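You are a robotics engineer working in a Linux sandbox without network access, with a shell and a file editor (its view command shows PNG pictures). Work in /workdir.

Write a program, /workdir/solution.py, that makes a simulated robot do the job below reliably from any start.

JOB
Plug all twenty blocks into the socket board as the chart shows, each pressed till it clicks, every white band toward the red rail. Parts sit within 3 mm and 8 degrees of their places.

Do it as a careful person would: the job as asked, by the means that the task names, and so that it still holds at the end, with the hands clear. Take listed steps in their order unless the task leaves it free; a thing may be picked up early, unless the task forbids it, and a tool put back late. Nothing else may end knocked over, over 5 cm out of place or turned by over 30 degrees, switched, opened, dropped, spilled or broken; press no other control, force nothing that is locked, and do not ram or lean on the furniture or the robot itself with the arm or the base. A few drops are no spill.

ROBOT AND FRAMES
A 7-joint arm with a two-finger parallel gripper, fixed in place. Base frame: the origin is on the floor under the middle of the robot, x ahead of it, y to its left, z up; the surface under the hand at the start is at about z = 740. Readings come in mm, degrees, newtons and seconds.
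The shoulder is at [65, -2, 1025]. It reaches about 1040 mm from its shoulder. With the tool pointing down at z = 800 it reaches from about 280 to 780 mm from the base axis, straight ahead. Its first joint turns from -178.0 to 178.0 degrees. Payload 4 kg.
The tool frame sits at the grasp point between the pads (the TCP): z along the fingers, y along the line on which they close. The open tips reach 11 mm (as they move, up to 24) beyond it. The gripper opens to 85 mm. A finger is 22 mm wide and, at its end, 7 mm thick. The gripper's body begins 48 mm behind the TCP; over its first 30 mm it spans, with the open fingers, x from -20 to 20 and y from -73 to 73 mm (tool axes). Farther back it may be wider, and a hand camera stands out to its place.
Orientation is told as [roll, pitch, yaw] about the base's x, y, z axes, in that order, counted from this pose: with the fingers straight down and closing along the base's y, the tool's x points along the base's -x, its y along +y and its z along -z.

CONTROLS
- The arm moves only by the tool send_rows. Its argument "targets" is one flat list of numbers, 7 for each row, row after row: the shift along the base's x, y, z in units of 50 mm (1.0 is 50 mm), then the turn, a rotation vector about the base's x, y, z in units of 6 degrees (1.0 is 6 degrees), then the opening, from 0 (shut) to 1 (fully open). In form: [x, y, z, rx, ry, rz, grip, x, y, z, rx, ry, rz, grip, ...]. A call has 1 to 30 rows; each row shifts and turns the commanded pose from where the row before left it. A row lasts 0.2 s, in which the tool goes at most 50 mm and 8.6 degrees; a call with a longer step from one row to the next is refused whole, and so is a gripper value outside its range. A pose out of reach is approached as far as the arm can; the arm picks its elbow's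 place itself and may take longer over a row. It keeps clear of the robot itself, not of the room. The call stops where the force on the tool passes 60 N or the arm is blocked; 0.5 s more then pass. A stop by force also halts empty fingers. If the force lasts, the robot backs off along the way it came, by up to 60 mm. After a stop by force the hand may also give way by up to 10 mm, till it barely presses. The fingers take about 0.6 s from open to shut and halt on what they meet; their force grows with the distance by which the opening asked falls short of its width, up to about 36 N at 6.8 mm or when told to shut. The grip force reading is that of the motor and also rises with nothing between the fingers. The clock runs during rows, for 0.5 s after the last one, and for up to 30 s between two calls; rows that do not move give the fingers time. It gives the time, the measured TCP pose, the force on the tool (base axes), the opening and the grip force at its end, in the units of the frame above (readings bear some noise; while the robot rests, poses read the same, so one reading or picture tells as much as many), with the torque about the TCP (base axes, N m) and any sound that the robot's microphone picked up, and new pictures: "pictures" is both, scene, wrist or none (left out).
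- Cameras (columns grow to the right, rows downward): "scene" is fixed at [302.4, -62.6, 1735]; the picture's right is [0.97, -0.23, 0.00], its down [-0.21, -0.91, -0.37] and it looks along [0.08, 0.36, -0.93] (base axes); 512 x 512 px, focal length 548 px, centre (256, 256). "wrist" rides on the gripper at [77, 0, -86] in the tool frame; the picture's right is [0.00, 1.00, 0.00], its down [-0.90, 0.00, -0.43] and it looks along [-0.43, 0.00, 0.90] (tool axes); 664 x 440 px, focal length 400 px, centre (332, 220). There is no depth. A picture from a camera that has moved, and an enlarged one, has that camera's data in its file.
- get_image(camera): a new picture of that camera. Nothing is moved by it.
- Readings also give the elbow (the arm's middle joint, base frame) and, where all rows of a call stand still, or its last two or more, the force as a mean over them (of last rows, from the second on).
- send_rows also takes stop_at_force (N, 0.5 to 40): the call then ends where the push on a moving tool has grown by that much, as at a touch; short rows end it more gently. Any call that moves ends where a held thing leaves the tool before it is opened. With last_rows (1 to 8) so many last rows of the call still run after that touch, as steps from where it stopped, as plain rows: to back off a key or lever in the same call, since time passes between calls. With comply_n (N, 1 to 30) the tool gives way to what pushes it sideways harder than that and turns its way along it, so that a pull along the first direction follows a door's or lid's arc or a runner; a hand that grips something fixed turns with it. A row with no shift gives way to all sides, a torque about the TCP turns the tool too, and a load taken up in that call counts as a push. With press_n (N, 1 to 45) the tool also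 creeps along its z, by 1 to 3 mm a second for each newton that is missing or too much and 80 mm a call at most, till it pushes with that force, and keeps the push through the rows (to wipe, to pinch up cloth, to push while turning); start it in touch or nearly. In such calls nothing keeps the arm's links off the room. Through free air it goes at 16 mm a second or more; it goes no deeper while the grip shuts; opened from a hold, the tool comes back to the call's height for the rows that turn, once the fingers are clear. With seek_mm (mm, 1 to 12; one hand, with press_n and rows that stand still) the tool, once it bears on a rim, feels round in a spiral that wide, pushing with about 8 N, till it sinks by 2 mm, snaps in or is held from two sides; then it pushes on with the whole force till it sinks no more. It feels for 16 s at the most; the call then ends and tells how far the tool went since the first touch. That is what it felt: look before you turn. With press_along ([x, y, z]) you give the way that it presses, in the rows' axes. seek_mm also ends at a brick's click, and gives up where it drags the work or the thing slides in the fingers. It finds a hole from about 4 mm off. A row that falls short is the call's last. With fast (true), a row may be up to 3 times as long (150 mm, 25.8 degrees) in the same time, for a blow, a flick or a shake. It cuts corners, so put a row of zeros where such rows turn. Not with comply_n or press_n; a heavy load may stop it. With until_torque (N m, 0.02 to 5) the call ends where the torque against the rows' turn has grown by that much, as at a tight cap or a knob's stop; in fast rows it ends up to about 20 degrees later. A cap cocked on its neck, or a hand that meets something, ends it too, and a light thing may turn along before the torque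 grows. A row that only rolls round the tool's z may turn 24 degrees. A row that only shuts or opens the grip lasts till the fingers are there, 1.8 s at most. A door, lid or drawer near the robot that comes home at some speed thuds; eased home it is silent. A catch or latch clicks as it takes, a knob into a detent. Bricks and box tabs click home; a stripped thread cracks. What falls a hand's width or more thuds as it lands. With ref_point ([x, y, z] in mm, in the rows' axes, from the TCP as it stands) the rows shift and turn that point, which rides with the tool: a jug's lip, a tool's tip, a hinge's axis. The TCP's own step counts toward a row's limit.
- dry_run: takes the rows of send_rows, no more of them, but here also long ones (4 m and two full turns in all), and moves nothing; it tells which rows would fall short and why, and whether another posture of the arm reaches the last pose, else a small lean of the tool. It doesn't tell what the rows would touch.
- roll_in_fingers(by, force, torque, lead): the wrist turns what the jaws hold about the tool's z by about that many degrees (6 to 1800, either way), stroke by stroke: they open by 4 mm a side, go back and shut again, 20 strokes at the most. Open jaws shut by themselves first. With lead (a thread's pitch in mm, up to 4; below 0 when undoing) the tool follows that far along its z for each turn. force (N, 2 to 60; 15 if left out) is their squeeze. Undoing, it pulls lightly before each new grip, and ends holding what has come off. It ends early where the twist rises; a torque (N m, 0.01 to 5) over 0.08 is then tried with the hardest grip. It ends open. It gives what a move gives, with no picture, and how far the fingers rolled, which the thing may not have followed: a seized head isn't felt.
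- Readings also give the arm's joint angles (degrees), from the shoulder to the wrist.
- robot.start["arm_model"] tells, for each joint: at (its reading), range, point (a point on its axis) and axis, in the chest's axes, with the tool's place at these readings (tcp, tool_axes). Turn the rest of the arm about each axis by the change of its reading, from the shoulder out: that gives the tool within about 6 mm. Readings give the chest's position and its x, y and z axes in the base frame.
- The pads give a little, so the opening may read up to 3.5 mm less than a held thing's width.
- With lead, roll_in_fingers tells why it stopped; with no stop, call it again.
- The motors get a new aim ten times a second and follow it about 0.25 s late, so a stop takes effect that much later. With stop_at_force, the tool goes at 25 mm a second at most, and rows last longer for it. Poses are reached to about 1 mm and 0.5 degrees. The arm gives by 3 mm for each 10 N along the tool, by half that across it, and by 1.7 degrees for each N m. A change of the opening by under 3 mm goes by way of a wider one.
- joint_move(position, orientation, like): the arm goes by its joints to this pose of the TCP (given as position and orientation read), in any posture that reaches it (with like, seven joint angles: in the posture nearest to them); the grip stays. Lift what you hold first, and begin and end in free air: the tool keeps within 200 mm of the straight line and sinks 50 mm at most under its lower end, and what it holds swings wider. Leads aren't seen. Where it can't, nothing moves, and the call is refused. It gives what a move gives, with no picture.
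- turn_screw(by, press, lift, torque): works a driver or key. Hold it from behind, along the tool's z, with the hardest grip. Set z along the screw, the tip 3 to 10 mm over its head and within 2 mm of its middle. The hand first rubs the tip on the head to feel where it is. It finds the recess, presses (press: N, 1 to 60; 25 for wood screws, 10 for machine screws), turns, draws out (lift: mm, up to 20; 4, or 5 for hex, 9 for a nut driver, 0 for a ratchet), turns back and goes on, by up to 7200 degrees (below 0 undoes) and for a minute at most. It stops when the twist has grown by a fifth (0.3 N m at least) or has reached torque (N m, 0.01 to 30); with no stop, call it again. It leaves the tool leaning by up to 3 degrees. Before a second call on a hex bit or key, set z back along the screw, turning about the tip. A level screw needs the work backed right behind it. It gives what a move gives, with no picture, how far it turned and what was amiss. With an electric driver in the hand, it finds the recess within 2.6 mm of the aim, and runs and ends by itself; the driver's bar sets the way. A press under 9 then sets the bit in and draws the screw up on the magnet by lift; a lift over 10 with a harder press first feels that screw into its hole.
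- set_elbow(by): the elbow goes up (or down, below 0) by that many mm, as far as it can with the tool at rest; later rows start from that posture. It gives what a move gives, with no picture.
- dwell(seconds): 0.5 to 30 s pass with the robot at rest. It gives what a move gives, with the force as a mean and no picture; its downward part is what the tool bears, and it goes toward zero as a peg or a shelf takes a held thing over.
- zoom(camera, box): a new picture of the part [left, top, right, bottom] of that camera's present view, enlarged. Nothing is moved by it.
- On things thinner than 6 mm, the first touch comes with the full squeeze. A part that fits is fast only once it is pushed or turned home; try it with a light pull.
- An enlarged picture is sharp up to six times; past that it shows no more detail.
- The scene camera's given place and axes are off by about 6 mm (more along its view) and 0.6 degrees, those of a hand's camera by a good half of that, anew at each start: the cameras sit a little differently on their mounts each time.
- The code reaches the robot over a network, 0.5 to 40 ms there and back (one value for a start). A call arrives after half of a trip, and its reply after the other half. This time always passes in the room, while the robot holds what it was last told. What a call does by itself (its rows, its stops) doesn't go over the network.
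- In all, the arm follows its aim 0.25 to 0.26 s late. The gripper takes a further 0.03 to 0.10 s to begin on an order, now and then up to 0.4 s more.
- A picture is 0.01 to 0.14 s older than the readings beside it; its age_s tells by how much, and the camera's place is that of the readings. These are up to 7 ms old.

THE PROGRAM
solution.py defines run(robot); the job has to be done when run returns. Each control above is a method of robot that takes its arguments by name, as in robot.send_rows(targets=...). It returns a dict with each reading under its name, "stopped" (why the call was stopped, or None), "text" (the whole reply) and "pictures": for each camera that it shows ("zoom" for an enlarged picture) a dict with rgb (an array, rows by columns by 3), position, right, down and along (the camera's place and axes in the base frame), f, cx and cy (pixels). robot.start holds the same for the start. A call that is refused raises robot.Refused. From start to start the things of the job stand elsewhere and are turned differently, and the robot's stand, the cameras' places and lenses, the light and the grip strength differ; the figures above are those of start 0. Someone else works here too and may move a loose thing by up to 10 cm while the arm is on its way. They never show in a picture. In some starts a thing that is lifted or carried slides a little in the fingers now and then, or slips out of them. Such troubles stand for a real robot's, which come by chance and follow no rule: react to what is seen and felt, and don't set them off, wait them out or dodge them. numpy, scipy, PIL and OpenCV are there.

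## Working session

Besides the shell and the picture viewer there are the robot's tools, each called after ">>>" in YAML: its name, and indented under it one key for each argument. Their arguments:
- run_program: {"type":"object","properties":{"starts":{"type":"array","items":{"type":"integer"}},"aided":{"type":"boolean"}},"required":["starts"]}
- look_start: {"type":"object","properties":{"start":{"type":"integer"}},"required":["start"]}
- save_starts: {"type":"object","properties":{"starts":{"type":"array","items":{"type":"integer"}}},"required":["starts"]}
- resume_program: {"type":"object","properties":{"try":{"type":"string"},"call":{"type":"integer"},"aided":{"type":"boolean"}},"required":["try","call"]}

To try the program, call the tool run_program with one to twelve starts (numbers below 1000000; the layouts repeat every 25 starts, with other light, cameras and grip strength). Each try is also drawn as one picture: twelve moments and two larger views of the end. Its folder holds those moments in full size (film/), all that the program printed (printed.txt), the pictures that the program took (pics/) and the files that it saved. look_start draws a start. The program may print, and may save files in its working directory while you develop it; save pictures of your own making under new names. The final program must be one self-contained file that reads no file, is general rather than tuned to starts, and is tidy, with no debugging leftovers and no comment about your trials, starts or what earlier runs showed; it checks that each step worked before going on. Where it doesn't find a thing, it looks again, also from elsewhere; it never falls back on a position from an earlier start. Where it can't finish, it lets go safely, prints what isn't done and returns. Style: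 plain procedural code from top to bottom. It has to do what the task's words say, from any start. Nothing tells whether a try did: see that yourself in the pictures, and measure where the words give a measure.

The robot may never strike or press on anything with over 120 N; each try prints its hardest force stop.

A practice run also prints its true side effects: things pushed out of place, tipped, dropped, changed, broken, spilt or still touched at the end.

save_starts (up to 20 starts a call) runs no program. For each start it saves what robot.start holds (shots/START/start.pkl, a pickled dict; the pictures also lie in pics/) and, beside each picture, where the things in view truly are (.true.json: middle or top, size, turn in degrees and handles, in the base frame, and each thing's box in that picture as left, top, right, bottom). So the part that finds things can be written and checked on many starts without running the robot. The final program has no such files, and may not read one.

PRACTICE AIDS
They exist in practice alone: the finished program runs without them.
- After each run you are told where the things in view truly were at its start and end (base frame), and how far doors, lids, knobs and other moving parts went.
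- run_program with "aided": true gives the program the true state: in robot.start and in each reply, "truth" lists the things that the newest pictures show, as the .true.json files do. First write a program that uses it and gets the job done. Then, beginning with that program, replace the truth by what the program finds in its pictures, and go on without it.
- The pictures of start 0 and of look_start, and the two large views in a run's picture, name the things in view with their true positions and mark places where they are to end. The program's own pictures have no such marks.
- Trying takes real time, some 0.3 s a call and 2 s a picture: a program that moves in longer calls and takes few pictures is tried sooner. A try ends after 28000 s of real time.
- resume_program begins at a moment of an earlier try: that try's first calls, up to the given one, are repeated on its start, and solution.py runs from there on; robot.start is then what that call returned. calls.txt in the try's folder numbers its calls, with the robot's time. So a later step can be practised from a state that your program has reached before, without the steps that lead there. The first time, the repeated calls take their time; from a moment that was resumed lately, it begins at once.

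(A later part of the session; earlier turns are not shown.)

```bash
cd /workdir; awk '/^MOVE 23/{f=1} /^MOVE 24/{f=0} f' runs/020_start154/log.txt | sed 's/  */ /g' | cut -c1-130 | tail -14; echo; awk '/^MOVE 25/{f=1} /^CHECK /{f=0} f' runs/020_start154/log.txt | sed 's/  */ /g' | cut -c1-130; echo; awk '/^MOVE 22/{f=1} /^MOVE 24/{f=0} f' runs/020_start162/log.txt | sed 's/  */ /g' | cut -c1-130 | head -30
```

```text
 joints split 2 [ 42. 44. 4. 107. 67. 47. -139.] [ 42. 31. 0. 117. 64. 52. 43.]
 feel 40.3 -> [-0.9 -0.7 -0.6 -0. -0.2 0.4] [-0.7 -1.1 -1.1] True
 seen 120 [-0. 0.1 -0. 0.3 -0. -0. ] [0.92] (0.7, 3)
 feel 2.1 -> [ 0.3 -0.3 0.7 0.3 -0.1 -0.3] [ 0.5 -0.2 0.1] True
 feel 0.6 -> [ 0. 0.5 -0.2 -0.2 0.2 -0.1] [ 0. -0.4 -0.3] True
 ! 504 [] stopped in row 9: the force on the tool changed by as much as was aske [ 0.1 0.1 -0.3] 34.0
 feel 22.2 -> [ 0.1 0.6 12.1 -0.1 0. 0. ] [ 0.1 0.1 -0.3] False
 push [ 0.1 0.4 19.2 -0.1 0.2 -0.2] left 9.1 [ 0.1 0.1 -0.3] 
 seen 121 [-0.6 0.1 -5.8 -0. -0.6 0.4] [0.96] (3, 0.7)
 feel 3.3 -> [0.2 0.1 0.3 0.2 0.2 0.2] [ 0.4 -0.1 1. ] True
 feel 7.0 -> [-1.1 0.1 -0.7 -0.1 0. 0. ] [-0.4 -1. -0.4] True
 push SEEK [ 0.2 0.1 19. 0.2 0.2 0.2] left -4.7 [3.4 1.1 7.9] 
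 set_down None [ 152.1 -139.5 30. ] t0 y0 done [-2.2 -9.1 -4.7 0.2 -0.7 -0.6] [3.4 1.1 7.9]
 open 41.0 40.8 [ 0.2 -0.1 -0.1]

MOVE 25 resistor [288. 233.2 23. ] t0 y122 c12.1/12.6 w18/49 tw32 22>15 cell 10 call 529 t 1068.2 real 1389 cpu 171
 open 49.0 48.6 [0.5 0.4 0.8]
 refit resistor 1 [125] [-0.1 0.4 -0. -0. 0. 0.1] s0.79 p0.77 e0.61
 feel 42.7 -> [-0.2 -0.5 0.2 0. -0.2 -0.2] [-0.1 0.4 0.2] True
 feel 18.4 -> [ 0.2 0.6 0.7 -0.1 0.2 0.3] [1.3 1.1 1.2] True
 open 0.0 19.0 [-0.2 -0.2 3.6]
 seen 126 [-1. 1. -2.9 0.5 -4. -0.7] [0.64] (3, 3)
 feel 42.4 -> [-0.4 -1.2 -0.5 0.2 0.1 -0. ] [-1.3 0.1 0.8] True
 seen 127 [ 0.2 -0.1 0.1 -4. 0. -0. ] [0.76] (0.7, 3)
 feel 1.4 -> [-0.3 0.3 0.1 -0.2 -0. -0. ] [-0.5 0.1 -0.4] True
 ! 543 [] stopped in row 6: the force on the tool changed by as much as was aske [ 0.3 -0.4 1.5] 19.0
 feel 22.3 -> [ 0.8 0.4 17.9 0. 0. 0. ] [ 0.3 -0.4 1.5] False
 push [-0.3 0.4 19.3 -0.6 -0. -0. ] left 14.9 [ 0.3 -0.4 1.5] 
 seen 128 [-0. 0. -0. -0.6 0.1 -0.2] [0.74] (3, 0.7)
 feel 1.9 -> [ 0.1 -0. -0.4 0.1 0.5 0.3] [0.1 0.5 0.2] True
 ! 547 [] stopped in row 7: the force on the tool changed by as much as was aske [ 0.4 -0.6 1. ] 19.0
 feel 7.0 -> [ 0.1 -0.4 3. 0. 0. 0. ] [ 0.4 -0.6 1. ] False
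 ! 548 [] stopped in row 2: it sank and bears again, or is held from two sides; [-0.9 0.4 0.3] 19.0
 push SEEK [ 0.2 0.1 18.7 0. 0.5 0.3] left 4.1 [-0.9 0.4 0.3] 
 set_down 10 [ 0. -25. 28.] t0 y-0 REFUSED [ 3.4 -1.3 18.9 -0.3 1.3 0.5] [ 0.4 -0.3 -0.1]
 feel 42.4 -> [ 0.1 0. -0.3 -0. 0. 0.1] [ 0.8 0.1 -0.1] True
 seen 129 [ 0.1 0.5 0.4 0.3 0. -0.1] [0.87] (0.7, 3)
 feel 2.1 -> [ 0.3 -1.1 0.7 0.1 0.4 -0.1] [ 0.4 -0.2 -0.1] True
 feel 0.8 -> [ 0.4 -0.4 -0.7 -0.2 -0.3 -0. ] [ 1.1 0.3 -0.6] True
 feel 0.6 -> [-0.5 0.5 -0.3 -0.1 -0.1 -0. ] [ 0.4 -0.3 0. ] True
 ! 559 ['heard: snap'] [-1.6 0.8 5.9] 18.1
 feel 21.6 -> [-0.1 0.1 2.5 0.2 0.7 0.2] [-1.6 0.8 5.9] True
 push [-0.3 0.1 18.6 -0.2 -0.2 -0. ] left -0.5 [-1.6 0.8 5.9] heard: snap
 set_down 10 [ 0. -25. 28.] t0 y180 done [-0.4 0.3 -0.5 -0. 0.5 0.1] [-1.6 0.8 5.9]
 open 25.0 25.3 [-0.7 0.1 0.3]

MOVE 22 resistor [116.6 45.7 10.4] t175 y-0 c5.0/27.5 w34/47 tw0 35>60 cell None call 530 t 991.8 real 1306 cpu 151
 open 47.0 46.9 [-0.4 0.1 0.6]
 refit resistor 1 [120] [-2.6 0.4 -0. -0. 0. -0.2] s0.65 p0.62 e0.50
 feel 41.5 -> [-0.2 -0.5 1.2 0.1 0.2 -0.1] [ 0.8 -0.2 0.1] True
 feel 0.8 -> [ 0.4 -0.1 -0.4 0.1 0.1 -0.1] [ 0.8 0. -0.8] True
 feel 18.1 -> [ 0.3 0.1 -0.7 0.1 0.2 -0.1] [ 0.2 -0.2 0.3] True
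 open 0.0 34.0 [ 0.1 -0.8 0.9]
 seen 121 [ 0. 0.1 -2.3 -0.4 -0.3 -0.1] [0.57] (0.7, 3)
 feel 45.1 -> [ 0.1 -0.2 -0.1 -0.1 -0.4 -0.1] [ 0.1 -0.4 -0.7] True
 seen 122 [ 0.9 -0.1 0.4 -0.1 -0. 0.1] [0.64] (0.7, 3)
 set_down None [-178.2 40.5 26. ] t90 y-0 BLOCKED [ 1.4 -0.4 6.4 -0.2 -0.5 0. ] [ 0.1 -0.4 -0.7]
 LAY DOWN
 ! 547 [] stopped in row 21: the force on the tool changed by as much as was ask [ 0.9 -0.6 1.6] 34.0
 feel 109.6 -> [ 0.5 -2.3 34.5 -0.1 -0.1 -0. ] [ 0.9 -0.6 1.6] False
 open 46.0 45.7 [ 0.6 -0.1 -0.5]
 DELIVER FAILED 45.7 [-279.2 -0.5 90.1] t180 y-105
 find 4 views [-394.2 -115.5 9. ] [-164.2 114.5 59. ] 1 missing 0 s
 resistor [-279. 2.1 9. ] t90 y-104 S2.36 s0.72 p0.77
MOVE 23 resistor [-279. 2.1 9. ] t90 y-104 c8.9/18.0 w34/47 tw0 30>60 cell None call 559 t 1064.7 real 1387 cpu 158
 open 47.0 47.0 [-0.1 -0.6 0.9]
 refit resistor 1 [127] [-0.3 -0.8 -0. 0. -0. -0.3] s0.69 p0.83 e0.71
 feel 43.8 -> [-0.3 -0.5 0.2 -0. 0. 0.1] [-0.3 -0.8 -0.3] True
 feel 18.2 -> [ 0.7 0.1 -0.7 -0. -0.1 0.2] [-0.8 0.4 -0.5] True
 feel 0.6 -> [ 0.4 0.1 -0.2 0. 0. 0.1] [ 0.6 0.8 -1.1] True
 open 0.0 34.2 [-0.4 -0.2 0. ]
 seen 128 [ 0.2 0. 0.2 -0.3 0.1 0.1] [0.79] (0.7, 3)
 joints split 2 [ 69. 30. -9. 107. 53. 33. 91.] [ 42. 39. 0. 119. -99. -61. 25.]
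 feel 44.0 -> [ 0.9 -0.6 1.4 0. -0.2 -0. ] [0.1 0. 0. ] True
 seen 129 [ 0.3 -0.2 -0.7 -0.2 -0.3 0.4] [0.87] (0.7, 3)
 feel 2.5 -> [0.5 0.4 0. 0.1 0.3 0.4] [ 0.2 -0.2 0.3] True
```

```bash
cd /workdir && ls && cat build.sh && wc -l src/*.py && cat src/p1*.py src/p2*.py
```

```text
__pycache__
b1.py
b2.py
b3.py
b4.py
bf.py
boards.pkl
build.sh
c1.py
cal0.py
chartm.py
cols.pkl
d1.py
d2.py
dat.py
ex.py
f1.py
f2.py
f3.py
f4.py
f5.py
f6.py
f7.py
f8.py
g1.py
g2.py
g3.py
g4.py
g5.py
g6.py
geo.py
h1.py
h2.py
kin.py
m2.py
m3.py
mont.py
o1.txt
o2.txt
o3.txt
old_core.py
pics
rect.py
rep.py
runs
sh1.py
sh2.py
shots
sol_dev014.py
solution.py
solution_core.py
src
src_018
st.py
start0
t1.py
tr.py
upright.pkl
v
cat src/p[0-9]*.py "$@" > solution.py
    57 src/collect.py
   109 src/dev.py
   451 src/p1_base.py
   173 src/p2_bench.py
   104 src/p3_edges.py
   343 src/p4_blocks.py
   119 src/p5_room.py
   281 src/p6_plan.py
   147 src/p7_look.py
   264 src/p8_work.py
    12 src/t1.py
  2060 total
"""Plug twenty blocks into the socket board as the chart shows.

Lengths are in mm and angles in degrees.  A pose is a 4 x 4 matrix.  Once the
board is found, all poses are in the bench frame: its origin is on the table
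under the board's middle, y points at the red rail and z points up.  A block's
own frame is in the middle of its body: y points at the band, the pins along -z.
"""
import functools
import itertools

import cv2
import numpy as np
from scipy.ndimage import gaussian_filter, maximum_filter
from scipy.optimize import least_squares, linear_sum_assignment
from scipy.spatial.transform import Rotation

cv2.setNumThreads(1)

TOOL_DOWN = np.diag([-1.0, 1.0, -1.0])
CAMERA_PLACE = np.array([77.0, 0.0, -86.2])
CAMERA_PITCH = 25.5
FULLY_OPEN = 85.0
TRAVEL_HEIGHT = 68.0
UP = np.array([0.0, 0.0, 1.0])


# ---------------------------------------------------------------- geometry

def turn(vectors):
    """Rotation matrices for rotation vectors."""
    return Rotation.from_rotvec(np.array(vectors, float), degrees=True).as_matrix()


def turn_about(axis, angles):
    """Rotation matrices about the x (0), y (1) or z (2) axis."""
    return turn(np.multiply.outer(angles, np.eye(3)[axis]))


def turn_between(first, second):
    """The rotation vector that turns the first pose's axes into the second's."""
    change = second[..., :3, :3] @ np.swapaxes(first[..., :3, :3], -1, -2)
    return Rotation.from_matrix(change).as_rotvec(degrees=True)


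def length(vectors):
    return np.sqrt(np.sum(np.square(vectors), axis=-1))


def unit(vectors):
    return vectors / np.maximum(length(vectors), 1e-9)[..., None]


def pose(axes=np.eye(3), origin=(0, 0, 0)):
    shape = np.broadcast_shapes(np.shape(axes)[:-2], np.shape(origin)[:-1])
    result = np.zeros(shape + (4, 4))
    result[..., :3, :3], result[..., :3, 3], result[..., 3, 3] = axes, origin, 1
    return result


def inverse(poses):
    return np.linalg.inv(poses)


def shifted(poses, by):
    return pose(poses[..., :3, :3], poses[..., :3, 3] + by)


def raised(poses, by):
    return shifted(poses, np.multiply.outer(by, UP))


def placed(poses, points):
    """Points (n, 3) of a body, as they lie at each of its poses."""
    return points @ np.swapaxes(poses[..., :3, :3], -1, -2) + poses[..., None, :3, 3]


def grid(*values):
    """All combinations of the values, one per row."""
    return np.stack(np.meshgrid(*values, indexing="ij"), -1).reshape(-1, len(values))


def line_between(first, second, count):
    part = np.linspace(0, 1, count + 1)[:, None]
    axes = turn(part * turn_between(first, second)) @ first[:3, :3]
    return pose(axes, (1 - part) * first[:3, 3] + part * second[:3, 3])


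def boxes(limits, frame=np.eye(4), margin=0.0):
    """Boxes (poses, half sizes) from rows of x0, x1, y0, y1, z0, z1 in a frame."""
    limits = np.array(limits, float).reshape(-1, 3, 2)
    return frame @ pose(origin=limits.mean(2)), np.ptp(limits, axis=2) / 2 + margin


def joined(*groups):
    return tuple(np.concatenate(part) for part in zip(*groups))


def point_gaps(points, solids):
    """Distance of each point (..., 3) from each box; below zero inside."""
    frames, halves = solids
    axes = frames[:, :3, :3]
    local = points @ axes.transpose(1, 0, 2).reshape(3, -1)
    local = local.reshape(points.shape[:-1] + (-1, 3)) - np.einsum("ki,kij->kj", frames[:, :3, 3], axes)
    beyond = np.abs(local) - halves
    return length(np.maximum(beyond, 0)) + np.minimum(beyond.max(-1), 0)


def box_gaps(first, first_half, second, second_half):
    """The widest gap along a separating axis, for pairs of boxes."""
    axes = np.swapaxes(first[:, :3, :3], 1, 2)
    mix = axes @ second[:, :3, :3]
    offset = np.einsum("nij,nj->ni", axes, second[:, :3, 3] - first[:, :3, 3])
    size = np.abs(mix)
    own = np.abs(offset) - first_half - np.einsum("nij,nj->ni", size, second_half)
    other = np.abs(np.einsum("ni,nij->nj", offset, mix)) - second_half - np.einsum("ni,nij->nj", first_half, size)
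    a, b = [1, 2, 0], [2, 0, 1]
    crossed = (np.abs(offset[:, b, None] * mix[:, a] - offset[:, a, None] * mix[:, b])
               - first_half[:, a, None] * size[:, b] - first_half[:, b, None] * size[:, a]
               - second_half[:, None, a] * size[:, :, b] - second_half[:, None, b] * size[:, :, a])
    sines = np.sqrt(np.maximum(1 - mix ** 2, 0))
    crossed = np.where(sines > 0.05, crossed / np.maximum(sines, 0.05), -np.inf)
    return np.maximum(np.maximum(own, other).max(1), crossed.max((1, 2)))


def clearance(poses, body, solids, enough=12.0):
    """The least gap between a body of boxes, at each pose, and the solids."""
    poses = poses.reshape(-1, 4, 4)
    gaps = np.full(len(poses), enough)
    for frame, half in zip(*body) if len(poses) and len(solids[0]) else []:
        frames = poses @ frame
        near, solid = np.nonzero(point_gaps(frames[:, :3, 3], solids) < length(half) + enough)
        if len(near):
            halves = np.broadcast_to(half, (len(near), 3))
            np.minimum.at(gaps, near, box_gaps(frames[near], halves, solids[0][solid], solids[1][solid]))
    return gaps


# ---------------------------------------------------------------- the arm

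def tip_reach(opening):
    """How far the finger tips reach beyond the TCP at an opening."""
    return np.sqrt(57.5 ** 2 - (opening / 2 - 5.5) ** 2) - 33.1


def hand_boxes(opening, closing_to=None):
    """Fingers, gripper, camera and wrist in the tool frame, with the room the fingers sweep."""
    narrow = opening if closing_to is None else closing_to
    tip, inner, outer = tip_reach(narrow), narrow / 2, opening / 2
    finger = [(11, inner, outer + 7.5, tip - 38, tip), (8, inner + 7, outer + 13.5, tip - 40, tip - 6.5),
              (15, inner, outer + 32, tip - 58, tip - 39), (19, 5, min(outer + 43, 75), tip - 74, tip - 55)]
    limits = [(-x, x, *sorted((side * y0, side * y1)), z0, z1) for x, y0, y1, z0, z1 in finger for side in (1, -1)]
    knuckle = 65 + 0.23 * outer
    limits += [(-20, 20, -knuckle, knuckle, -78 - 0.45 * outer, -48), (-20, 20, -44, 44, -270, -75),
               (-40, 40, -22, 22, -270, -98), (-33, 33, -34, 34, -270, -98), (-56, -30, -18, 18, -122, -81),
               (40, 100, -24, 24, -125, -78), (35, 82, -48, 48, -166, -138), (-55, 55, -55, 55, -365, -270)]
    return boxes(limits)


def arm_measures(start):
    model = start["arm_model"]
    points, axes = np.array(model["point"]), np.array(model["axis"])
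    spans = np.diff([points[1], points[3], points[5], model["tcp"]], axis=0)
    upper, fore, hand = np.abs(np.sum(spans * axes[[2, 4, 6]], axis=1))
    return {"shoulder": np.array(start["chest position"]) + (*points[0, :2], points[1, 2]),
            "upper": upper, "fore": fore, "hand": hand, "range": np.array(model["range"])}


def forearm_axes(joints):
    return (turn_about(2, joints[:, 0]) @ turn_about(1, joints[:, 1])
            @ turn_about(2, -joints[:, 2]) @ turn_about(1, joints[:, 3]))


def tool_at(job, joints):
    """Tool poses for rows of joint angles."""
    arm = job["arm"]
    upper = turn_about(2, joints[:, 0]) @ turn_about(1, joints[:, 1])
    fore = forearm_axes(joints)
    axes = fore @ turn_about(2, -joints[:, 4]) @ turn_about(1, joints[:, 5]) @ turn_about(2, 180 - joints[:, 6])
    origin = arm["shoulder"] + upper[:, :, 2] * arm["upper"] + fore[:, :, 2] * arm["fore"] + axes[:, :, 2] * arm["hand"]
    return inverse(job["bench"]) @ pose(axes, origin)


def postures(job, tools, swing=0.0):
    """Both elbow-up joint solutions (2, n, 7) for tool poses, and their room to the joints' ends."""
    arm = job["arm"]
    tools = job["bench"] @ tools.reshape(-1, 4, 4)
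    wrist = tools[:, :3, 3] - arm["hand"] * tools[:, :3, 2] - arm["shoulder"]
    span = np.sum(wrist ** 2, 1) - arm["upper"] ** 2 - arm["fore"] ** 2
    bend = np.arccos(np.clip(span / (2 * arm["upper"] * arm["fore"]), -1, 1))
    out, up = arm["fore"] * np.sin(bend), arm["upper"] + arm["fore"] * np.cos(bend)
    radius = length(wrist[:, :2])
    aside = np.arcsin(np.clip(-out * np.sin(np.radians(swing)) / radius, -1, 1))
    heading = np.arctan2(wrist[:, 1], wrist[:, 0]) - aside
    lean = np.arctan2(radius * np.cos(aside), wrist[:, 2]) - np.arctan2(out * np.cos(np.radians(swing)), up)
    first = np.degrees(np.stack([heading, lean, np.full(len(bend), np.radians(swing)), bend], 1))
    rest = np.swapaxes(forearm_axes(first), 1, 2) @ tools[:, :3, :3]
    last = np.degrees(np.stack([-np.arctan2(rest[:, 1, 2], rest[:, 0, 2]), np.arccos(np.clip(rest[:, 2, 2], -1, 1)),
                                np.pi - np.arctan2(rest[:, 2, 1], -rest[:, 2, 0])], 1))
    joints = np.stack([np.hstack([first, last]), np.hstack([first, last * (1, -1, 1) + (180, 0, 180)])])
    joints = (joints + 180) % 360 - 180
    room = np.minimum(joints - arm["range"][:, 0] - (0, 0, 0, 8, 0, 0, 0), arm["range"][:, 1] - joints).min(2)
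    return joints, np.where((radius > 150) & (length(tools[:, :2, 3]) > 230), room, -90)


def joint_room(job, tools):
    """How far each tool pose is from the arm's limits; below zero it is out of reach."""
    joints, room = postures(job, tools)
    return np.where(np.abs(joints[..., 4]) < 125, room, np.minimum(room, 4)).max(0)


def best_posture(job, tool, near):
    """The joint angles for a tool pose that suit the arm and are close to the given ones."""
    best, least = None, np.inf
    for swing in (0.0, 25.0, -25.0):
        for joints, room in zip(*postures(job, tool, swing)):
            cost = (0.25 * np.abs(joints[0] - near).max() + 2 * abs(swing) + 8 * max(14 - room[0], 0)
                    + max(abs(joints[0, 4]) - 90, 0))
            if room[0] > 1 and cost < least:
                best, least = joints[0], cost
    return best


# ---------------------------------------------------------------- readings and pictures

MOUNT = pose(turn_about(2, 90) @ turn_about(0, -CAMERA_PITCH), CAMERA_PLACE)


def take_reading(job, reply):
    """Keep what a reply tells about the hand, and return its picture as a view."""
    to_bench = inverse(job["bench"])
    if "position" in reply:
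        axes = Rotation.from_euler("xyz", reply["orientation"], degrees=True).as_matrix() @ TOOL_DOWN
        job["read"] = pose(axes, reply["position"])
        job["joints"] = np.array(reply["joint angles"])
        job["force"] = to_bench[:3, :3] @ reply["wrist_force"]
        job["width"], job["stopped"] = reply["grip_width"], reply["stopped"]
        job["heard"] += " ".join(line for line in reply["text"].splitlines() if line.startswith("heard"))
        job["tool"] = to_bench @ shifted(job["read"], job["read_error"])
    picture = reply["pictures"].get("wrist") or reply["pictures"].get("zoom")
    if picture is None:
        return None
    view = new_view(picture)
    tool = view["given"] @ inverse(MOUNT)
    job["read_error"] += 0.3 * (tool[:3, 3] - job["read"][:3, 3] - job["read_error"])
    job["tool"] = to_bench @ tool
    return aligned(job, view)


def new_view(picture):
    axes = Rotation.from_matrix(np.array([picture["right"], picture["down"], picture["along"]]).T).as_matrix()
    given = pose(axes, picture["position"])
    return {"rgb": picture["rgb"], "given": given, "camera": given, "f": picture["f"],
            "centre": np.array([picture["cx"], picture["cy"]]) - 0.5}


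def aligned(job, view):
    """Put a wrist view into the bench frame, corrected for how the camera sits on its mount."""
    view["camera"] = inverse(job["bench"]) @ view["given"] @ job["mount_error"]
    view["tool"], view["opening"] = job["tool"], job["width"]
    view["clear"] = clear_of_fingers(view)
    return view


def clear_of_fingers(view):
    """A mask of the part of a wrist view that the hand doesn't hide."""
    mask = np.zeros(view["rgb"].shape[:2], np.uint8)
    mask[3:-3, 3:-3] = 255
    camera = dict(view, camera=inverse(view["tool"]) @ view["camera"])
    frames, halves = hand_boxes(view["opening"])
    for frame, half in zip(frames[:8], halves[:8]):
        corners = project(camera, placed(frame, grid(*[(-1, 1)] * 3) * (half + 0.5)))
        cv2.fillConvexPoly(mask, cv2.convexHull(np.round(corners).astype(np.int32)), 0)
    return mask


def project(view, points):
    local = (points - view["camera"][:3, 3]) @ view["camera"][:3, :3]
    return local[..., :2] * (view["f"] / np.maximum(local[..., 2:], 1.0)) + view["centre"]


def rays(view, pixels):
    local = np.concatenate([(pixels - view["centre"]) / view["f"], np.ones(pixels.shape[:-1] + (1,))], -1)
    return unit(local @ view["camera"][:3, :3].T)


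def sample(image, pixels):
    """The image at pixel places (..., 2); zero outside of it."""
    flat = pixels.reshape(-1, 2).astype(np.float32)
    padded = np.resize(flat, (len(flat) // 1024 + 1, 1024, 2)) if len(flat) > 30000 else flat[None]
    values = cv2.remap(image, padded, None, cv2.INTER_LINEAR).reshape((-1,) + image.shape[2:])
    return values[:len(flat)].reshape(pixels.shape[:-1] + image.shape[2:])


def top_view(view, image, xs, ys, height, frame=np.eye(4)):
    """The image redrawn on a plane of a frame: rows along y, columns along x."""
    points = placed(frame, grid(ys, xs, [height])[:, [1, 0, 2]])
    return sample(image, project(view, points).reshape(len(ys), len(xs), 2))


# ---------------------------------------------------------------- moving

TABLE = boxes([(-2000, 2000, -2000, 2000, -50, 0)])


def send(job, rows, **options):
    """Send rows of (shift, turn) in the bench frame at the present opening."""
    rows = np.array(rows, float).reshape(-1, 2, 3) @ job["bench"][:3, :3].T / [[50.0], [6.0]]
    rows = np.c_[rows.reshape(-1, 6), np.full(len(rows), job["opening"] / FULLY_OPEN)]
    return take_reading(job, job["robot"].send_rows(targets=rows.ravel().tolist(), **options))


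def rows_to(job, goal, step=45.0):
    shift, spin = goal[:3, 3] - job["tool"][:3, 3], turn_between(job["tool"], goal)
    count = int(np.clip(np.ceil(max(length(shift) / step, length(spin) / 8)), 1, 28))
    return [np.r_[shift, spin] / count] * count


def go_straight(job, goal, step=45.0, picture=False, **options):
    """Move along a straight line; with picture, come to rest and return a view."""
    rows = rows_to(job, goal, step)
    if picture:
        return send(job, rows + [np.zeros(6)], pictures="wrist", **options)
    return send(job, rows, **options)


def set_opening(job, opening):
    job["opening"] = float(np.clip(opening, 0, FULLY_OPEN))
    send(job, [np.zeros(6)])


def look(job):
    return take_reading(job, job["robot"].get_image(camera="wrist"))


def miss(job, goal):
    """How far the tool is from a pose, a degree counting as a millimetre."""
    return max(length(goal[:3, 3] - job["tool"][:3, 3]), length(turn_between(job["tool"], goal)))


def plan_leg(job, start, joints, goal, manner):
    """A leg as (poses on the way, joint angles at its end, whether it is straight), or None.

    On a straight line the arm swings its elbow far out where the wrist comes into line with the forearm, so
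    unless the manner asks for it, only short steps and legs that keep the wrist bent are straight.
    """
    end = best_posture(job, goal, joints)
    if end is None:
        return None
    far, angle = length(goal[:3, 3] - start[:3, 3]), length(turn_between(start, goal))
    count = int(max(far / 15, angle / 5)) + 1
    poses = line_between(start, goal, count)
    paths, rooms = postures(job, poses, joints[2])
    branch = np.abs(paths[:, 0] - joints).max(1).argmin()
    smooth = (angle < 65 and rooms[branch].min() > 0 and np.abs(paths[branch, :, 5]).min() > 15
              and np.abs(paths[branch, -1] - end).max() < 35 and np.abs(end - joints).max() < 75)
    short = angle < 3 and far < 200
    if manner != "joints" and (smooth or (short or manner == "straight") and joint_room(job, poses[1:]).min() > 0):
        return poses, paths[branch, -1], True
    part = np.linspace(0, 1, max(count, int(np.abs(end - joints).max() / 5)) + 1)[:, None]
    poses = tool_at(job, (1 - part) * joints + part * end)
    return shifted(poses, (1 - part) * (start[:3, 3] - poses[0, :3, 3])), end, False


def hand_and_load(job):
    return joined(hand_boxes(max(job["width"], job["opening"])), *job["load"])


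def side_steps(end):
    """No stop, or one above or behind the end of a route, the nearest first."""
    return [[]] + [[shifted(end, up * UP - back * end[:3, 2])]
                   for up, back in ((55, 0), (0, 90), (60, 90), (150, 0), (0, 190))]


def plan_route(job, goal, manner, by_home):
    """A route to a pose that keeps the hand and its load above the blocks and off the tall things, or None.

    A leg is (pose, joint angles, how): "straight", "gently" where it passes close by something, or "joints".
    """
    body, tall = hand_and_load(job), joined(boxes([]), *job["tall"].values())
    ends = np.array([job["tool"], goal])
    lowest = min(clearance(ends, body, TABLE, 100.0).min() - 3, TRAVEL_HEIGHT - 5)
    closest = min(clearance(ends, body, tall).min() - 1.5, 8)
    exits, entries = side_steps(ends[0]), side_steps(goal)
    known = {}
    for out, home, back in sorted(itertools.product(range(6), range(by_home, 2), range(6)),
                                  key=lambda choice: np.dot(choice, (1, 4, 1))):
        legs, here, joints = [], ends[0], job["joints"]
        for stop in exits[out] + [job["home"]] * home + entries[back] + [goal]:
            key = here.tobytes() + stop.tobytes()
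            if key not in known:
                known[key], leg = None, plan_leg(job, here, joints, stop, manner)
                if leg and clearance(leg[0], body, TABLE, 100.0).min() >= lowest:
                    gap = clearance(leg[0], body, tall, 15.0).min()
                    if gap >= (closest if leg[2] else 12):
                        known[key] = (stop, leg[1], "joints" if not leg[2] else "straight" if gap >= 12 else "gently")
            if known[key] is None:
                break
            legs.append(known[key])
            here, joints = known[key][:2]
        else:
            return legs
    return None


def load_lost(job):
    return bool(job["load"]) and job["width"] < 12


def go_by_joints(job, joints):
    """Go to a posture by the joints, in shorter parts where a long one is refused."""
    start, done, part = job["joints"], 0.0, 1.0
    while done < 1 and part > 0.1 and not load_lost(job):
        posture = start + (joints - start) * min(done + part, 1)
        target = job["bench"] @ tool_at(job, posture[None])[0]
        angles = Rotation.from_matrix(target[:3, :3] @ TOOL_DOWN).as_euler("xyz", degrees=True)
        try:
            take_reading(job, job["robot"].joint_move(position=target[:3, 3].tolist(), orientation=angles.tolist(),
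                                                      like=posture.tolist()))
            done = 1 if job["stopped"] else done + part
        except job["robot"].Refused:
            part /= 2


def follow(job, legs):
    """Go along a route while the arm's posture is as foreseen; tell whether no leg fell short."""
    for stop, joints, how in legs:
        if how == "joints":
            go_by_joints(job, joints)
        elif how == "gently":
            go_straight(job, stop, 6.0, stop_at_force=6)
        else:
            go_straight(job, stop)
        if miss(job, stop) > 6:
            return False
        if load_lost(job) or np.abs(job["joints"] - joints).max() > 25:
            break
    return True


def travel(job, goal):
    """Go to a pose in free air; tell whether the tool got there."""
    manners = [("either", False), ("straight", False), ("joints", False), ("either", True), ("straight", True)]
    for _ in range(9 if best_posture(job, goal, job["joints"]) is not None else 0):
        if miss(job, goal) <= 6 or load_lost(job) or not manners:
            break
        if abs(job["joints"][2]) > 32:
            take_reading(job, job["robot"].set_elbow(by=400))
        legs = plan_route(job, goal, *manners[0])
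        if legs is None or not follow(job, legs):
            del manners[0]
    return miss(job, goal) <= 6 and not load_lost(job)


# ---------------------------------------------------------------- the board and the camera's mount

TABLE_HEIGHT = 740.0
TABLE_COLOUR = np.array([150.0, 150.0, 135.0])
BOARD_TOP = 20.0
CELLS = grid(np.arange(-2, 3) * 42.0, np.arange(1.5, -2, -1) * 50.0, [BOARD_TOP])
SOCKETS = (CELLS[:, None] + [(0, 9.5, 0), (0, -9.5, 0)]).reshape(-1, 3)


def set_bench(job, bench, views):
    """Take a new bench frame, and bring the tool and some views into it."""
    change, job["bench"] = inverse(bench) @ job["bench"], bench
    job["tool"] = change @ job["tool"]
    for view in views:
        view["camera"], view["tool"] = inverse(bench) @ view["given"] @ job["mount_error"], change @ view["tool"]
        view["clear"] = clear_of_fingers(view)


def rough_board(view):
    """The best match (score, pose in the base frame) for a green board with a red and a blue rail."""
    view, height, step = dict(view, camera=view["given"]), TABLE_HEIGHT + BOARD_TOP, 7.0
    xs, ys = np.arange(0, 950, step), np.arange(-900, 900, step)
    logs = np.log(view["rgb"] + np.float32(8))
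    red, green, blue = np.moveaxis(logs - np.median(logs, (0, 1)) + np.float32(np.log(TABLE_COLOUR + 8)), 2, 0)
    greenness = np.min([(green - red - 0.05) / 0.15, (0.9 - green + red) / 0.2, (green - blue + 0.1) / 0.1], 0)
    shares = np.clip([(red - np.maximum(green, blue) - 0.25) / 0.4,
                      (blue - np.maximum(red + 0.2, green) - 0.1) / 0.25, greenness], 0, 1)
    blur = 0.45 * step * view["f"] / (view["camera"][2, 3] - height)
    maps = [top_view(view, cv2.GaussianBlur(share, (0, 0), blur), xs, ys, height) for share in shares]
    size = (len(ys), len(xs))
    spectra = [np.fft.rfft2(image) for image in maps]
    across, along = np.meshgrid(*[np.fft.fftfreq(count, 1 / count) * step for count in size[::-1]])
    best = (-1.0, None)
    for yaw in range(-180, 180, 5):
        x, y = np.moveaxis(np.dstack([across, along]) @ turn_about(2, yaw)[:2, :2], 2, 0)
        parts = (np.abs(x) < 100) & np.array([np.abs(y - 104) < 6, np.abs(y + 104) < 6, np.abs(y) < 96])
        fills = [np.fft.irfft2(spectrum * np.conj(np.fft.rfft2(part / part.sum())), size)
                 for spectrum, part in zip(spectra, parts)]
        score = np.cbrt(np.prod(np.maximum(fills, 0), 0)) * np.clip(1.3 - 2 * np.abs(fills[0] - fills[1]), 0.3, 1)
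        row, column = np.unravel_index(score.argmax(), size)
        if score[row, column] > best[0]:
            best = (score[row, column], pose(turn_about(2, yaw), (xs[column], ys[row], TABLE_HEIGHT)))
    return best


def ring_map(view, reach):
    """How much each place of the board's plane looks like a socket's ring, at 0.5 mm a pixel."""
    places = np.arange(-reach, reach + 0.1, 0.5)
    image = top_view(view, view["rgb"][..., 2].astype(np.float32), places, places, BOARD_TOP)
    radius = length(grid(np.arange(-10, 11), np.arange(-10, 11)) * 0.5).reshape(21, 21)
    ring = np.clip(np.minimum(radius - 2.5, 4.4 - radius) + 0.5, 0, 1).astype(np.float32)
    match = np.pad(cv2.matchTemplate(image, ring, cv2.TM_CCOEFF_NORMED), 10)
    return match * (cv2.blur(image ** 2, (21, 21)) - cv2.blur(image, (21, 21)) ** 2 > 60)


def centre_on_sockets(job, view):
    """Shift, raise and turn the bench frame till the socket grid lies on the rings of a view from above."""
    reach, eye = 170, view["camera"][:3, 3]
    match = cv2.dilate(ring_map(view, reach), np.ones((7, 7), np.uint8))
    moves = grid(np.arange(-24, 25, 2), np.arange(-24, 25, 2), np.arange(-24, 25, 4), np.arange(-7, 7.1, 1))
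    tries, scores = pose(turn_about(2, moves[:, 3]), moves[:, :3]), 0.0
    for part in np.split(SOCKETS, 5):
        ways = placed(tries, part) - eye
        places = eye[:2] + ways[..., :2] * (BOARD_TOP - eye[2]) / ways[..., 2:]
        scores += sample(match, (places + reach) * 2).sum(1)
    set_bench(job, job["bench"] @ tries[scores.argmax()], [view])
    return scores.max() / len(SOCKETS)


def socket_pixels(view, slack):
    """Which sockets a view shows, and at which pixels; the whole grid may be out of place by some slack."""
    reach, half = 130, 8
    match = ring_map(view, reach)
    grids = (SOCKETS[:, :2] + grid(*[np.arange(-slack, slack + 1)] * 2)[:, None] + reach) * 2
    scores = sample(cv2.blur(cv2.dilate(np.maximum(match - 0.5, 0), np.ones((9, 9), np.uint8)), (5, 5)), grids).sum(1)
    found, points = [], []
    for index, corner in enumerate(np.round(grids[scores.argmax()]).astype(int) - half):
        window = match[corner[1]:corner[1] + 2 * half + 1, corner[0]:corner[0] + 2 * half + 1]
        row, column = np.unravel_index(window.argmax(), window.shape)
        if window[row, column] > 0.6 and 0 < min(row, column) and max(row, column) < 2 * half:
            lines = np.array([window[row, column - 1:column + 2], window[row - 1:row + 2, column]])
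            peak = (lines[:, 0] - lines[:, 2]) / (2 * (lines[:, 0] - 2 * lines[:, 1] + lines[:, 2]) - 1e-9)
            found.append(index)
            points.append((*((corner + (column, row) + peak) / 2 - reach), BOARD_TOP))
    return found, project(view, np.reshape(points, (-1, 3)))


def calibrate(job, views, slack):
    """Fit the bench frame and the camera's mount to the sockets in the views; tell the error in pixels."""
    seen = [(view, *socket_pixels(view, slack)) for view in views]
    seen = [entry for entry in seen if len(entry[1]) >= 8]
    if len(seen) < 4:
        return np.inf
    start = np.r_[job["mount_error"][:3, 3], turn_between(np.eye(4), job["mount_error"]), 0, 0, 0, 0]

    def frames(values):
        return pose(turn(values[3:6]), values[:3]), job["bench"] @ pose(turn_about(2, values[9]), values[6:9])

    def errors(values):
        mount, bench = frames(values)
        misses = [project(dict(view, camera=inverse(bench) @ view["given"] @ mount), SOCKETS[found]) - pixels
                  for view, found, pixels in seen]
        return np.r_[np.concatenate(misses).ravel(), values[:3] / 12, values[3:6] / 1.2]

    fit = least_squares(errors, start, loss="soft_l1", f_scale=0.4)
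    job["mount_error"], bench = frames(fit.x)
    set_bench(job, bench, views)
    return np.median(np.abs(fit.fun))


def bearing_of(job, place):
    """The direction in which a place lies, seen from the robot."""
    x, y = np.asarray(place[:2]) - inverse(job["bench"])[:2, 3]
    return np.degrees(np.arctan2(y, x))


def camera_over(job, x, y, height, yaw=0.0, pitch=CAMERA_PITCH):
    """The tool pose that holds the camera at a place, at the hand's far side; at full pitch it looks straight down."""
    axes = turn_about(2, bearing_of(job, (x, y)) + 180 + yaw) @ TOOL_DOWN @ turn_about(1, pitch)
    return pose(axes, np.array([x, y, height]) - axes @ CAMERA_PLACE)


def picture_from(job, tools):
    """A view from the first of the tool poses that can be reached."""
    for tool in tools:
        if travel(job, tool):
            return send(job, [np.zeros(6)], pictures="wrist")
    return None


def find_board(job):
    """Find the board, look at it from several sides, and return those views once all its rows and columns fit."""
    for bearing in (None, 0, 70, -35, 35):
        job["mount_error"], job["tall"] = np.eye(4), {}
        set_bench(job, pose(origin=TABLE_HEIGHT * UP), [])
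        job["home"] = camera_over(job, 470, 0, 420)
        wrist = look(job)
        if bearing is not None:
            wrist = picture_from(job, [pose(turn_about(2, bearing)) @ job["home"]]) or wrist
        scene = new_view(job["robot"].get_image(camera="scene")["pictures"]["scene"])
        score, board = max(rough_board(scene), rough_board(wrist), key=lambda match: match[0])
        if score < 0.25:
            continue
        set_bench(job, board, [])
        job["home"] = camera_over(job, 0, 0, 370)
        job["tall"] = {"beyond": boxes([(-400, 900, 230, 700, 0, 280)])}
        views = [picture_from(job, [job["home"]])]
        if views[0] is None:
            continue
        score, board = rough_board(views[0])
        if score > 0.25:
            set_bench(job, board, views)
        if centre_on_sockets(job, views[0]) < 0.45:
            continue
        for x, y, height, yaw, pitch in ((-70, 10, 230, -70, 8), (-40, 0, 240, -70, 32),
                                         (40, 0, 240, 70, 32), (70, 10, 230, 70, 8)):
            view = picture_from(job, [camera_over(job, x, y, height + more, yaw, pitch) for more in (0, 50)])
            if view is not None:
                views.append(view)
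        errors = [calibrate(job, views, slack) for slack in (20, 20, 0)]
        if errors[-1] < 0.5 and len({socket for view in views for socket in socket_pixels(view, 0)[0]}) > 32:
            return views
    return None


def new_job(robot):
    job = {"robot": robot, "arm": arm_measures(robot.start), "bench": np.eye(4), "mount_error": np.eye(4),
           "read_error": np.zeros(3), "heard": "", "opening": FULLY_OPEN, "load": [], "tall": {}, "loose": [],
           "plugged": [], "tried": [], "refused": [], "parked": []}
    take_reading(job, robot.start)
    return job
```

```bash
cd /workdir && sh build.sh src/dev.py && python -c "import solution" && cat src/dev.py | head -120
```

```text
import pickle, time, sys, traceback
np.set_printoptions(suppress=True,linewidth=200,precision=1)
_F=open('log.txt','w'); _T0=time.time(); _S={'t':0,'n':0,'pic':0}
def _p(*a): print(*a,file=_F,flush=True)
def _pack(v):
    d={k:v[k] for k in ('given','camera','f','centre','tool','opening')}; d['png']=cv2.imencode('.png',v['rgb'])[1]; return d
def _pp(P): return 'None' if P is None else f"{P[:3,3]} t{np.degrees(np.arccos(np.clip(P[2,2],-1,1))):.0f} y{np.degrees(np.arctan2(-P[0,1],P[1,1])):.0f}"
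def _df(A,B): return np.r_[B[:3,3]-A[:3,3],turn_between(A,B)]
def _wrap(name):
    def deco(f):
        orig=globals()[name]; globals()[name]=lambda *a,**k:f(orig,*a,**k)
    return deco
def _state(job,name):
    pickle.dump({k:([{a:b for a,b in x.items() if a!='views'} for x in v] if k in('loose','plugged') else v) for k,v in job.items() if k not in ('robot','paints','grounds')},open(name,'wb'))
@_wrap('take_reading')
def _(o,job,reply):
    _S['n']+=1; _S['t']=reply.get('t',_S['t']); v=o(job,reply)
    if reply.get('pictures'): _S['pic']+=1
    h=[l for l in reply.get('text','').splitlines() if l.startswith('heard')]
    if h or reply.get('stopped'): _p('      !',_S['n'],h,(reply.get('stopped') or '')[:70],job['force'],job['width'])
    if v is not None: v['no']=_S['pic']
    return v
@_wrap('go_by_joints')
def _(o,job,q):
    q0=job['joints']; n=_S['n']; o(job,q); goal=tool_at(job,q[None])[0]
    if miss(job,goal)>4: _p('      joints FAILED',q0.round(),q.round(),job['joints'].round(),round(miss(job,goal),1))
    elif _S['n']-n>1: _p('      joints split',_S['n']-n,q0.round(),q.round())
@_wrap('follow')
def _(o,job,legs):
    q0=job['joints']; r=o(job,legs)
    if not r: _p('      leg FAILED',[l[2] for l in legs],q0.round(),job['joints'].round(),job['stopped'])
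    elif abs(job['joints'][2])>32: _p('      swung',[l[2] for l in legs],q0.round(),job['joints'].round())
    return r
@_wrap('travel')
def _(o,job,goal):
    n=_S['n']; r=o(job,goal)
    if not r and best_posture(job,goal,job['joints']) is not None: _p('    travel FAILED',_pp(goal),'calls',_S['n']-n,round(miss(job,goal),1),job['joints'])
    return r
@_wrap('feel_to')
def _(o,job,goal,step=5.0,force=5.0):
    d=length(goal[:3,3]-job['tool'][:3,3]); r=o(job,goal,step,force); _p(f'      feel {d:.1f} ->',_df(goal,job['tool']),job['force'],r); return r
@_wrap('set_opening')
def _(o,job,w):
    o(job,w)
    if w<85: _p('      open',round(float(w),1),job['width'],job['force'])
@_wrap('fit_edges')
def _(o,*a):
    r=o(*a); _S['share']=r[1]; _S.setdefault('shares',[]).append(round(float(r[1]),2)); return r
@_wrap('match_scores')
def _(o,*a):
    r=o(*a); _S['ms']=r; return r
@_wrap('refit')
def _(o,job,block,views,spreads):
    r=o(job,block,views,spreads)
    if len(views)==1 or r is None or 'cell' in block: _p('    refit',block['kind'],len(views),[v['no'] for v in views],'None' if r is None else _df(block['pose'],r),f"s{_S['share']:.2f} p{_S['ms'][0,0]:.2f} e{_S['ms'][1,0]:.2f}")
    if len(views)==1: pickle.dump((_pack(views[0]),block['kind'],block['pose'],r),open(f"hover{views[0]['no']:03d}.pkl",'wb'))
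    return r
@_wrap('seen_grip')
def _(o,block,view,grip,trust):
    _S['shares']=[]; r=o(block,view,grip,trust); T=view['tool']
    _p('    seen',view['no'],'None' if r is None else _df(T@inverse(grip),T@inverse(r)),_S['shares'],trust)
    pickle.dump((_pack(view),block['kind'],T@inverse(grip),None if r is None else T@inverse(r)),open(f"held{view['no']:03d}.pkl",'wb')); return r
@_wrap('find_blocks')
def _(o,job,views,missing,known,c0,c1):
    t=time.process_time(); r=o(job,views,missing,known,c0,c1)
    _p('  find',len(views),'views',c0,c1,len(missing),'missing',round(time.process_time()-t),'s')
    for b in r: _p('     ',b['kind'],_pp(b['pose']),f"S{b['score']:.2f} s{b['share']:.2f} p{b['paint']:.2f}")
    left=list(missing); [left.remove(b['kind']) for b in r]
    if left: _p('      NOT FOUND',left)
    _S['f']=_S.get('f',0)+1
    pickle.dump({'survey':[_pack(v) for v in views],'close':[],'bench':job['bench'],'missing':missing,'corners':(c0,c1),'known':[(b['kind'],b['pose']) for b in known],'found':[(b['kind'],b['pose']) for b in r]},open(f"find{_S['f']:02d}.pkl",'wb'))
    return r
@_wrap('learn_grounds')
def _(o,job,views):
    o(job,views); pickle.dump({k:v for k,v in job.items() if k!='robot'},open('job.pkl','wb'))
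    _p('bench',_pp(job['bench']),'robot',inverse(job['bench'])[:2,3],'views',len(views),'racks',[_pp(r) for r in job['racks']],list(job['tall']),'wanted',job['wanted']==_W,_S['n'],_S['t'],round(time.time()-_T0))
_W=['toggle','resistor','diode','red lamp','push button','link','power resistor','green lamp','toggle','dimmer','resistor','yellow lamp','push button','diode','link','buzzer','light sensor','power resistor','capacitor','bulb']
@_wrap('move_block')
def _(o,job,b):
    p=b['plan']; _S['m']=_S.get('m',0)+1; _state(job,f"state{_S['m']:02d}.pkl")
    _p(f"MOVE {_S['m']} {b['kind']} {_pp(b['pose'])} c{p['pick']:.1f}/{p['cost']:.1f} w{p['width']:.0f}/{p['opening']:.0f} tw{length(turn_between(p['tool'],b['pose']@p['grip'])):.0f} {slant(p['tool']):.0f}>{slant(p['goal']@p['grip']):.0f} cell {p['cell']} call {_S['n']} t {_S['t']} real {time.time()-_T0:.0f} cpu {time.process_time():.0f}")
    o(job,b)
@_wrap('take')
def _(o,job,b):
    r=o(job,b)
    if r is None: _p('  TAKE FAILED')
    return r
@_wrap('set_down')
def _(o,job,b,grip,place):
    r=o(job,b,grip,place); _p('  set_down',place['cell'],_pp(place['goal']),r[1] if r[1]=='done' else r[1].upper(),_df(place['goal']@r[0],job['tool']),job['force']); return r
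@_wrap('push_in')
def _(o,job,goal,seek):
    a=_df(goal,job['tool']); r=o(job,goal,seek); _p('    push','SEEK' if seek else '',a,'left',round(r,1),job['force'],job['heard']); return r
@_wrap('deliver')
def _(o,job,b,grip):
    r=o(job,b,grip)
    if not r: _p('  DELIVER FAILED',job['width'],_pp(job['tool']))
    return r
@_wrap('lay_down')
def _(o,*a): _p('  LAY DOWN'); return o(*a)
@_wrap('check_board')
def _(o,job):
    _p('CHECK',len(job['plugged']),'loose',[(b['kind'],_pp(b['pose'])) for b in job['loose']]); _state(job,'statez.pkl'); o(job); _p('CHECKED',len(job['plugged']),'call',_S['n'],'t',_S['t'],'real',round(time.time()-_T0),'cpu',round(time.process_time()))
@_wrap('run')
def _(o,robot):
    try: o(robot)
    except Exception: _p('EXCEPTION',traceback.format_exc()); raise
```

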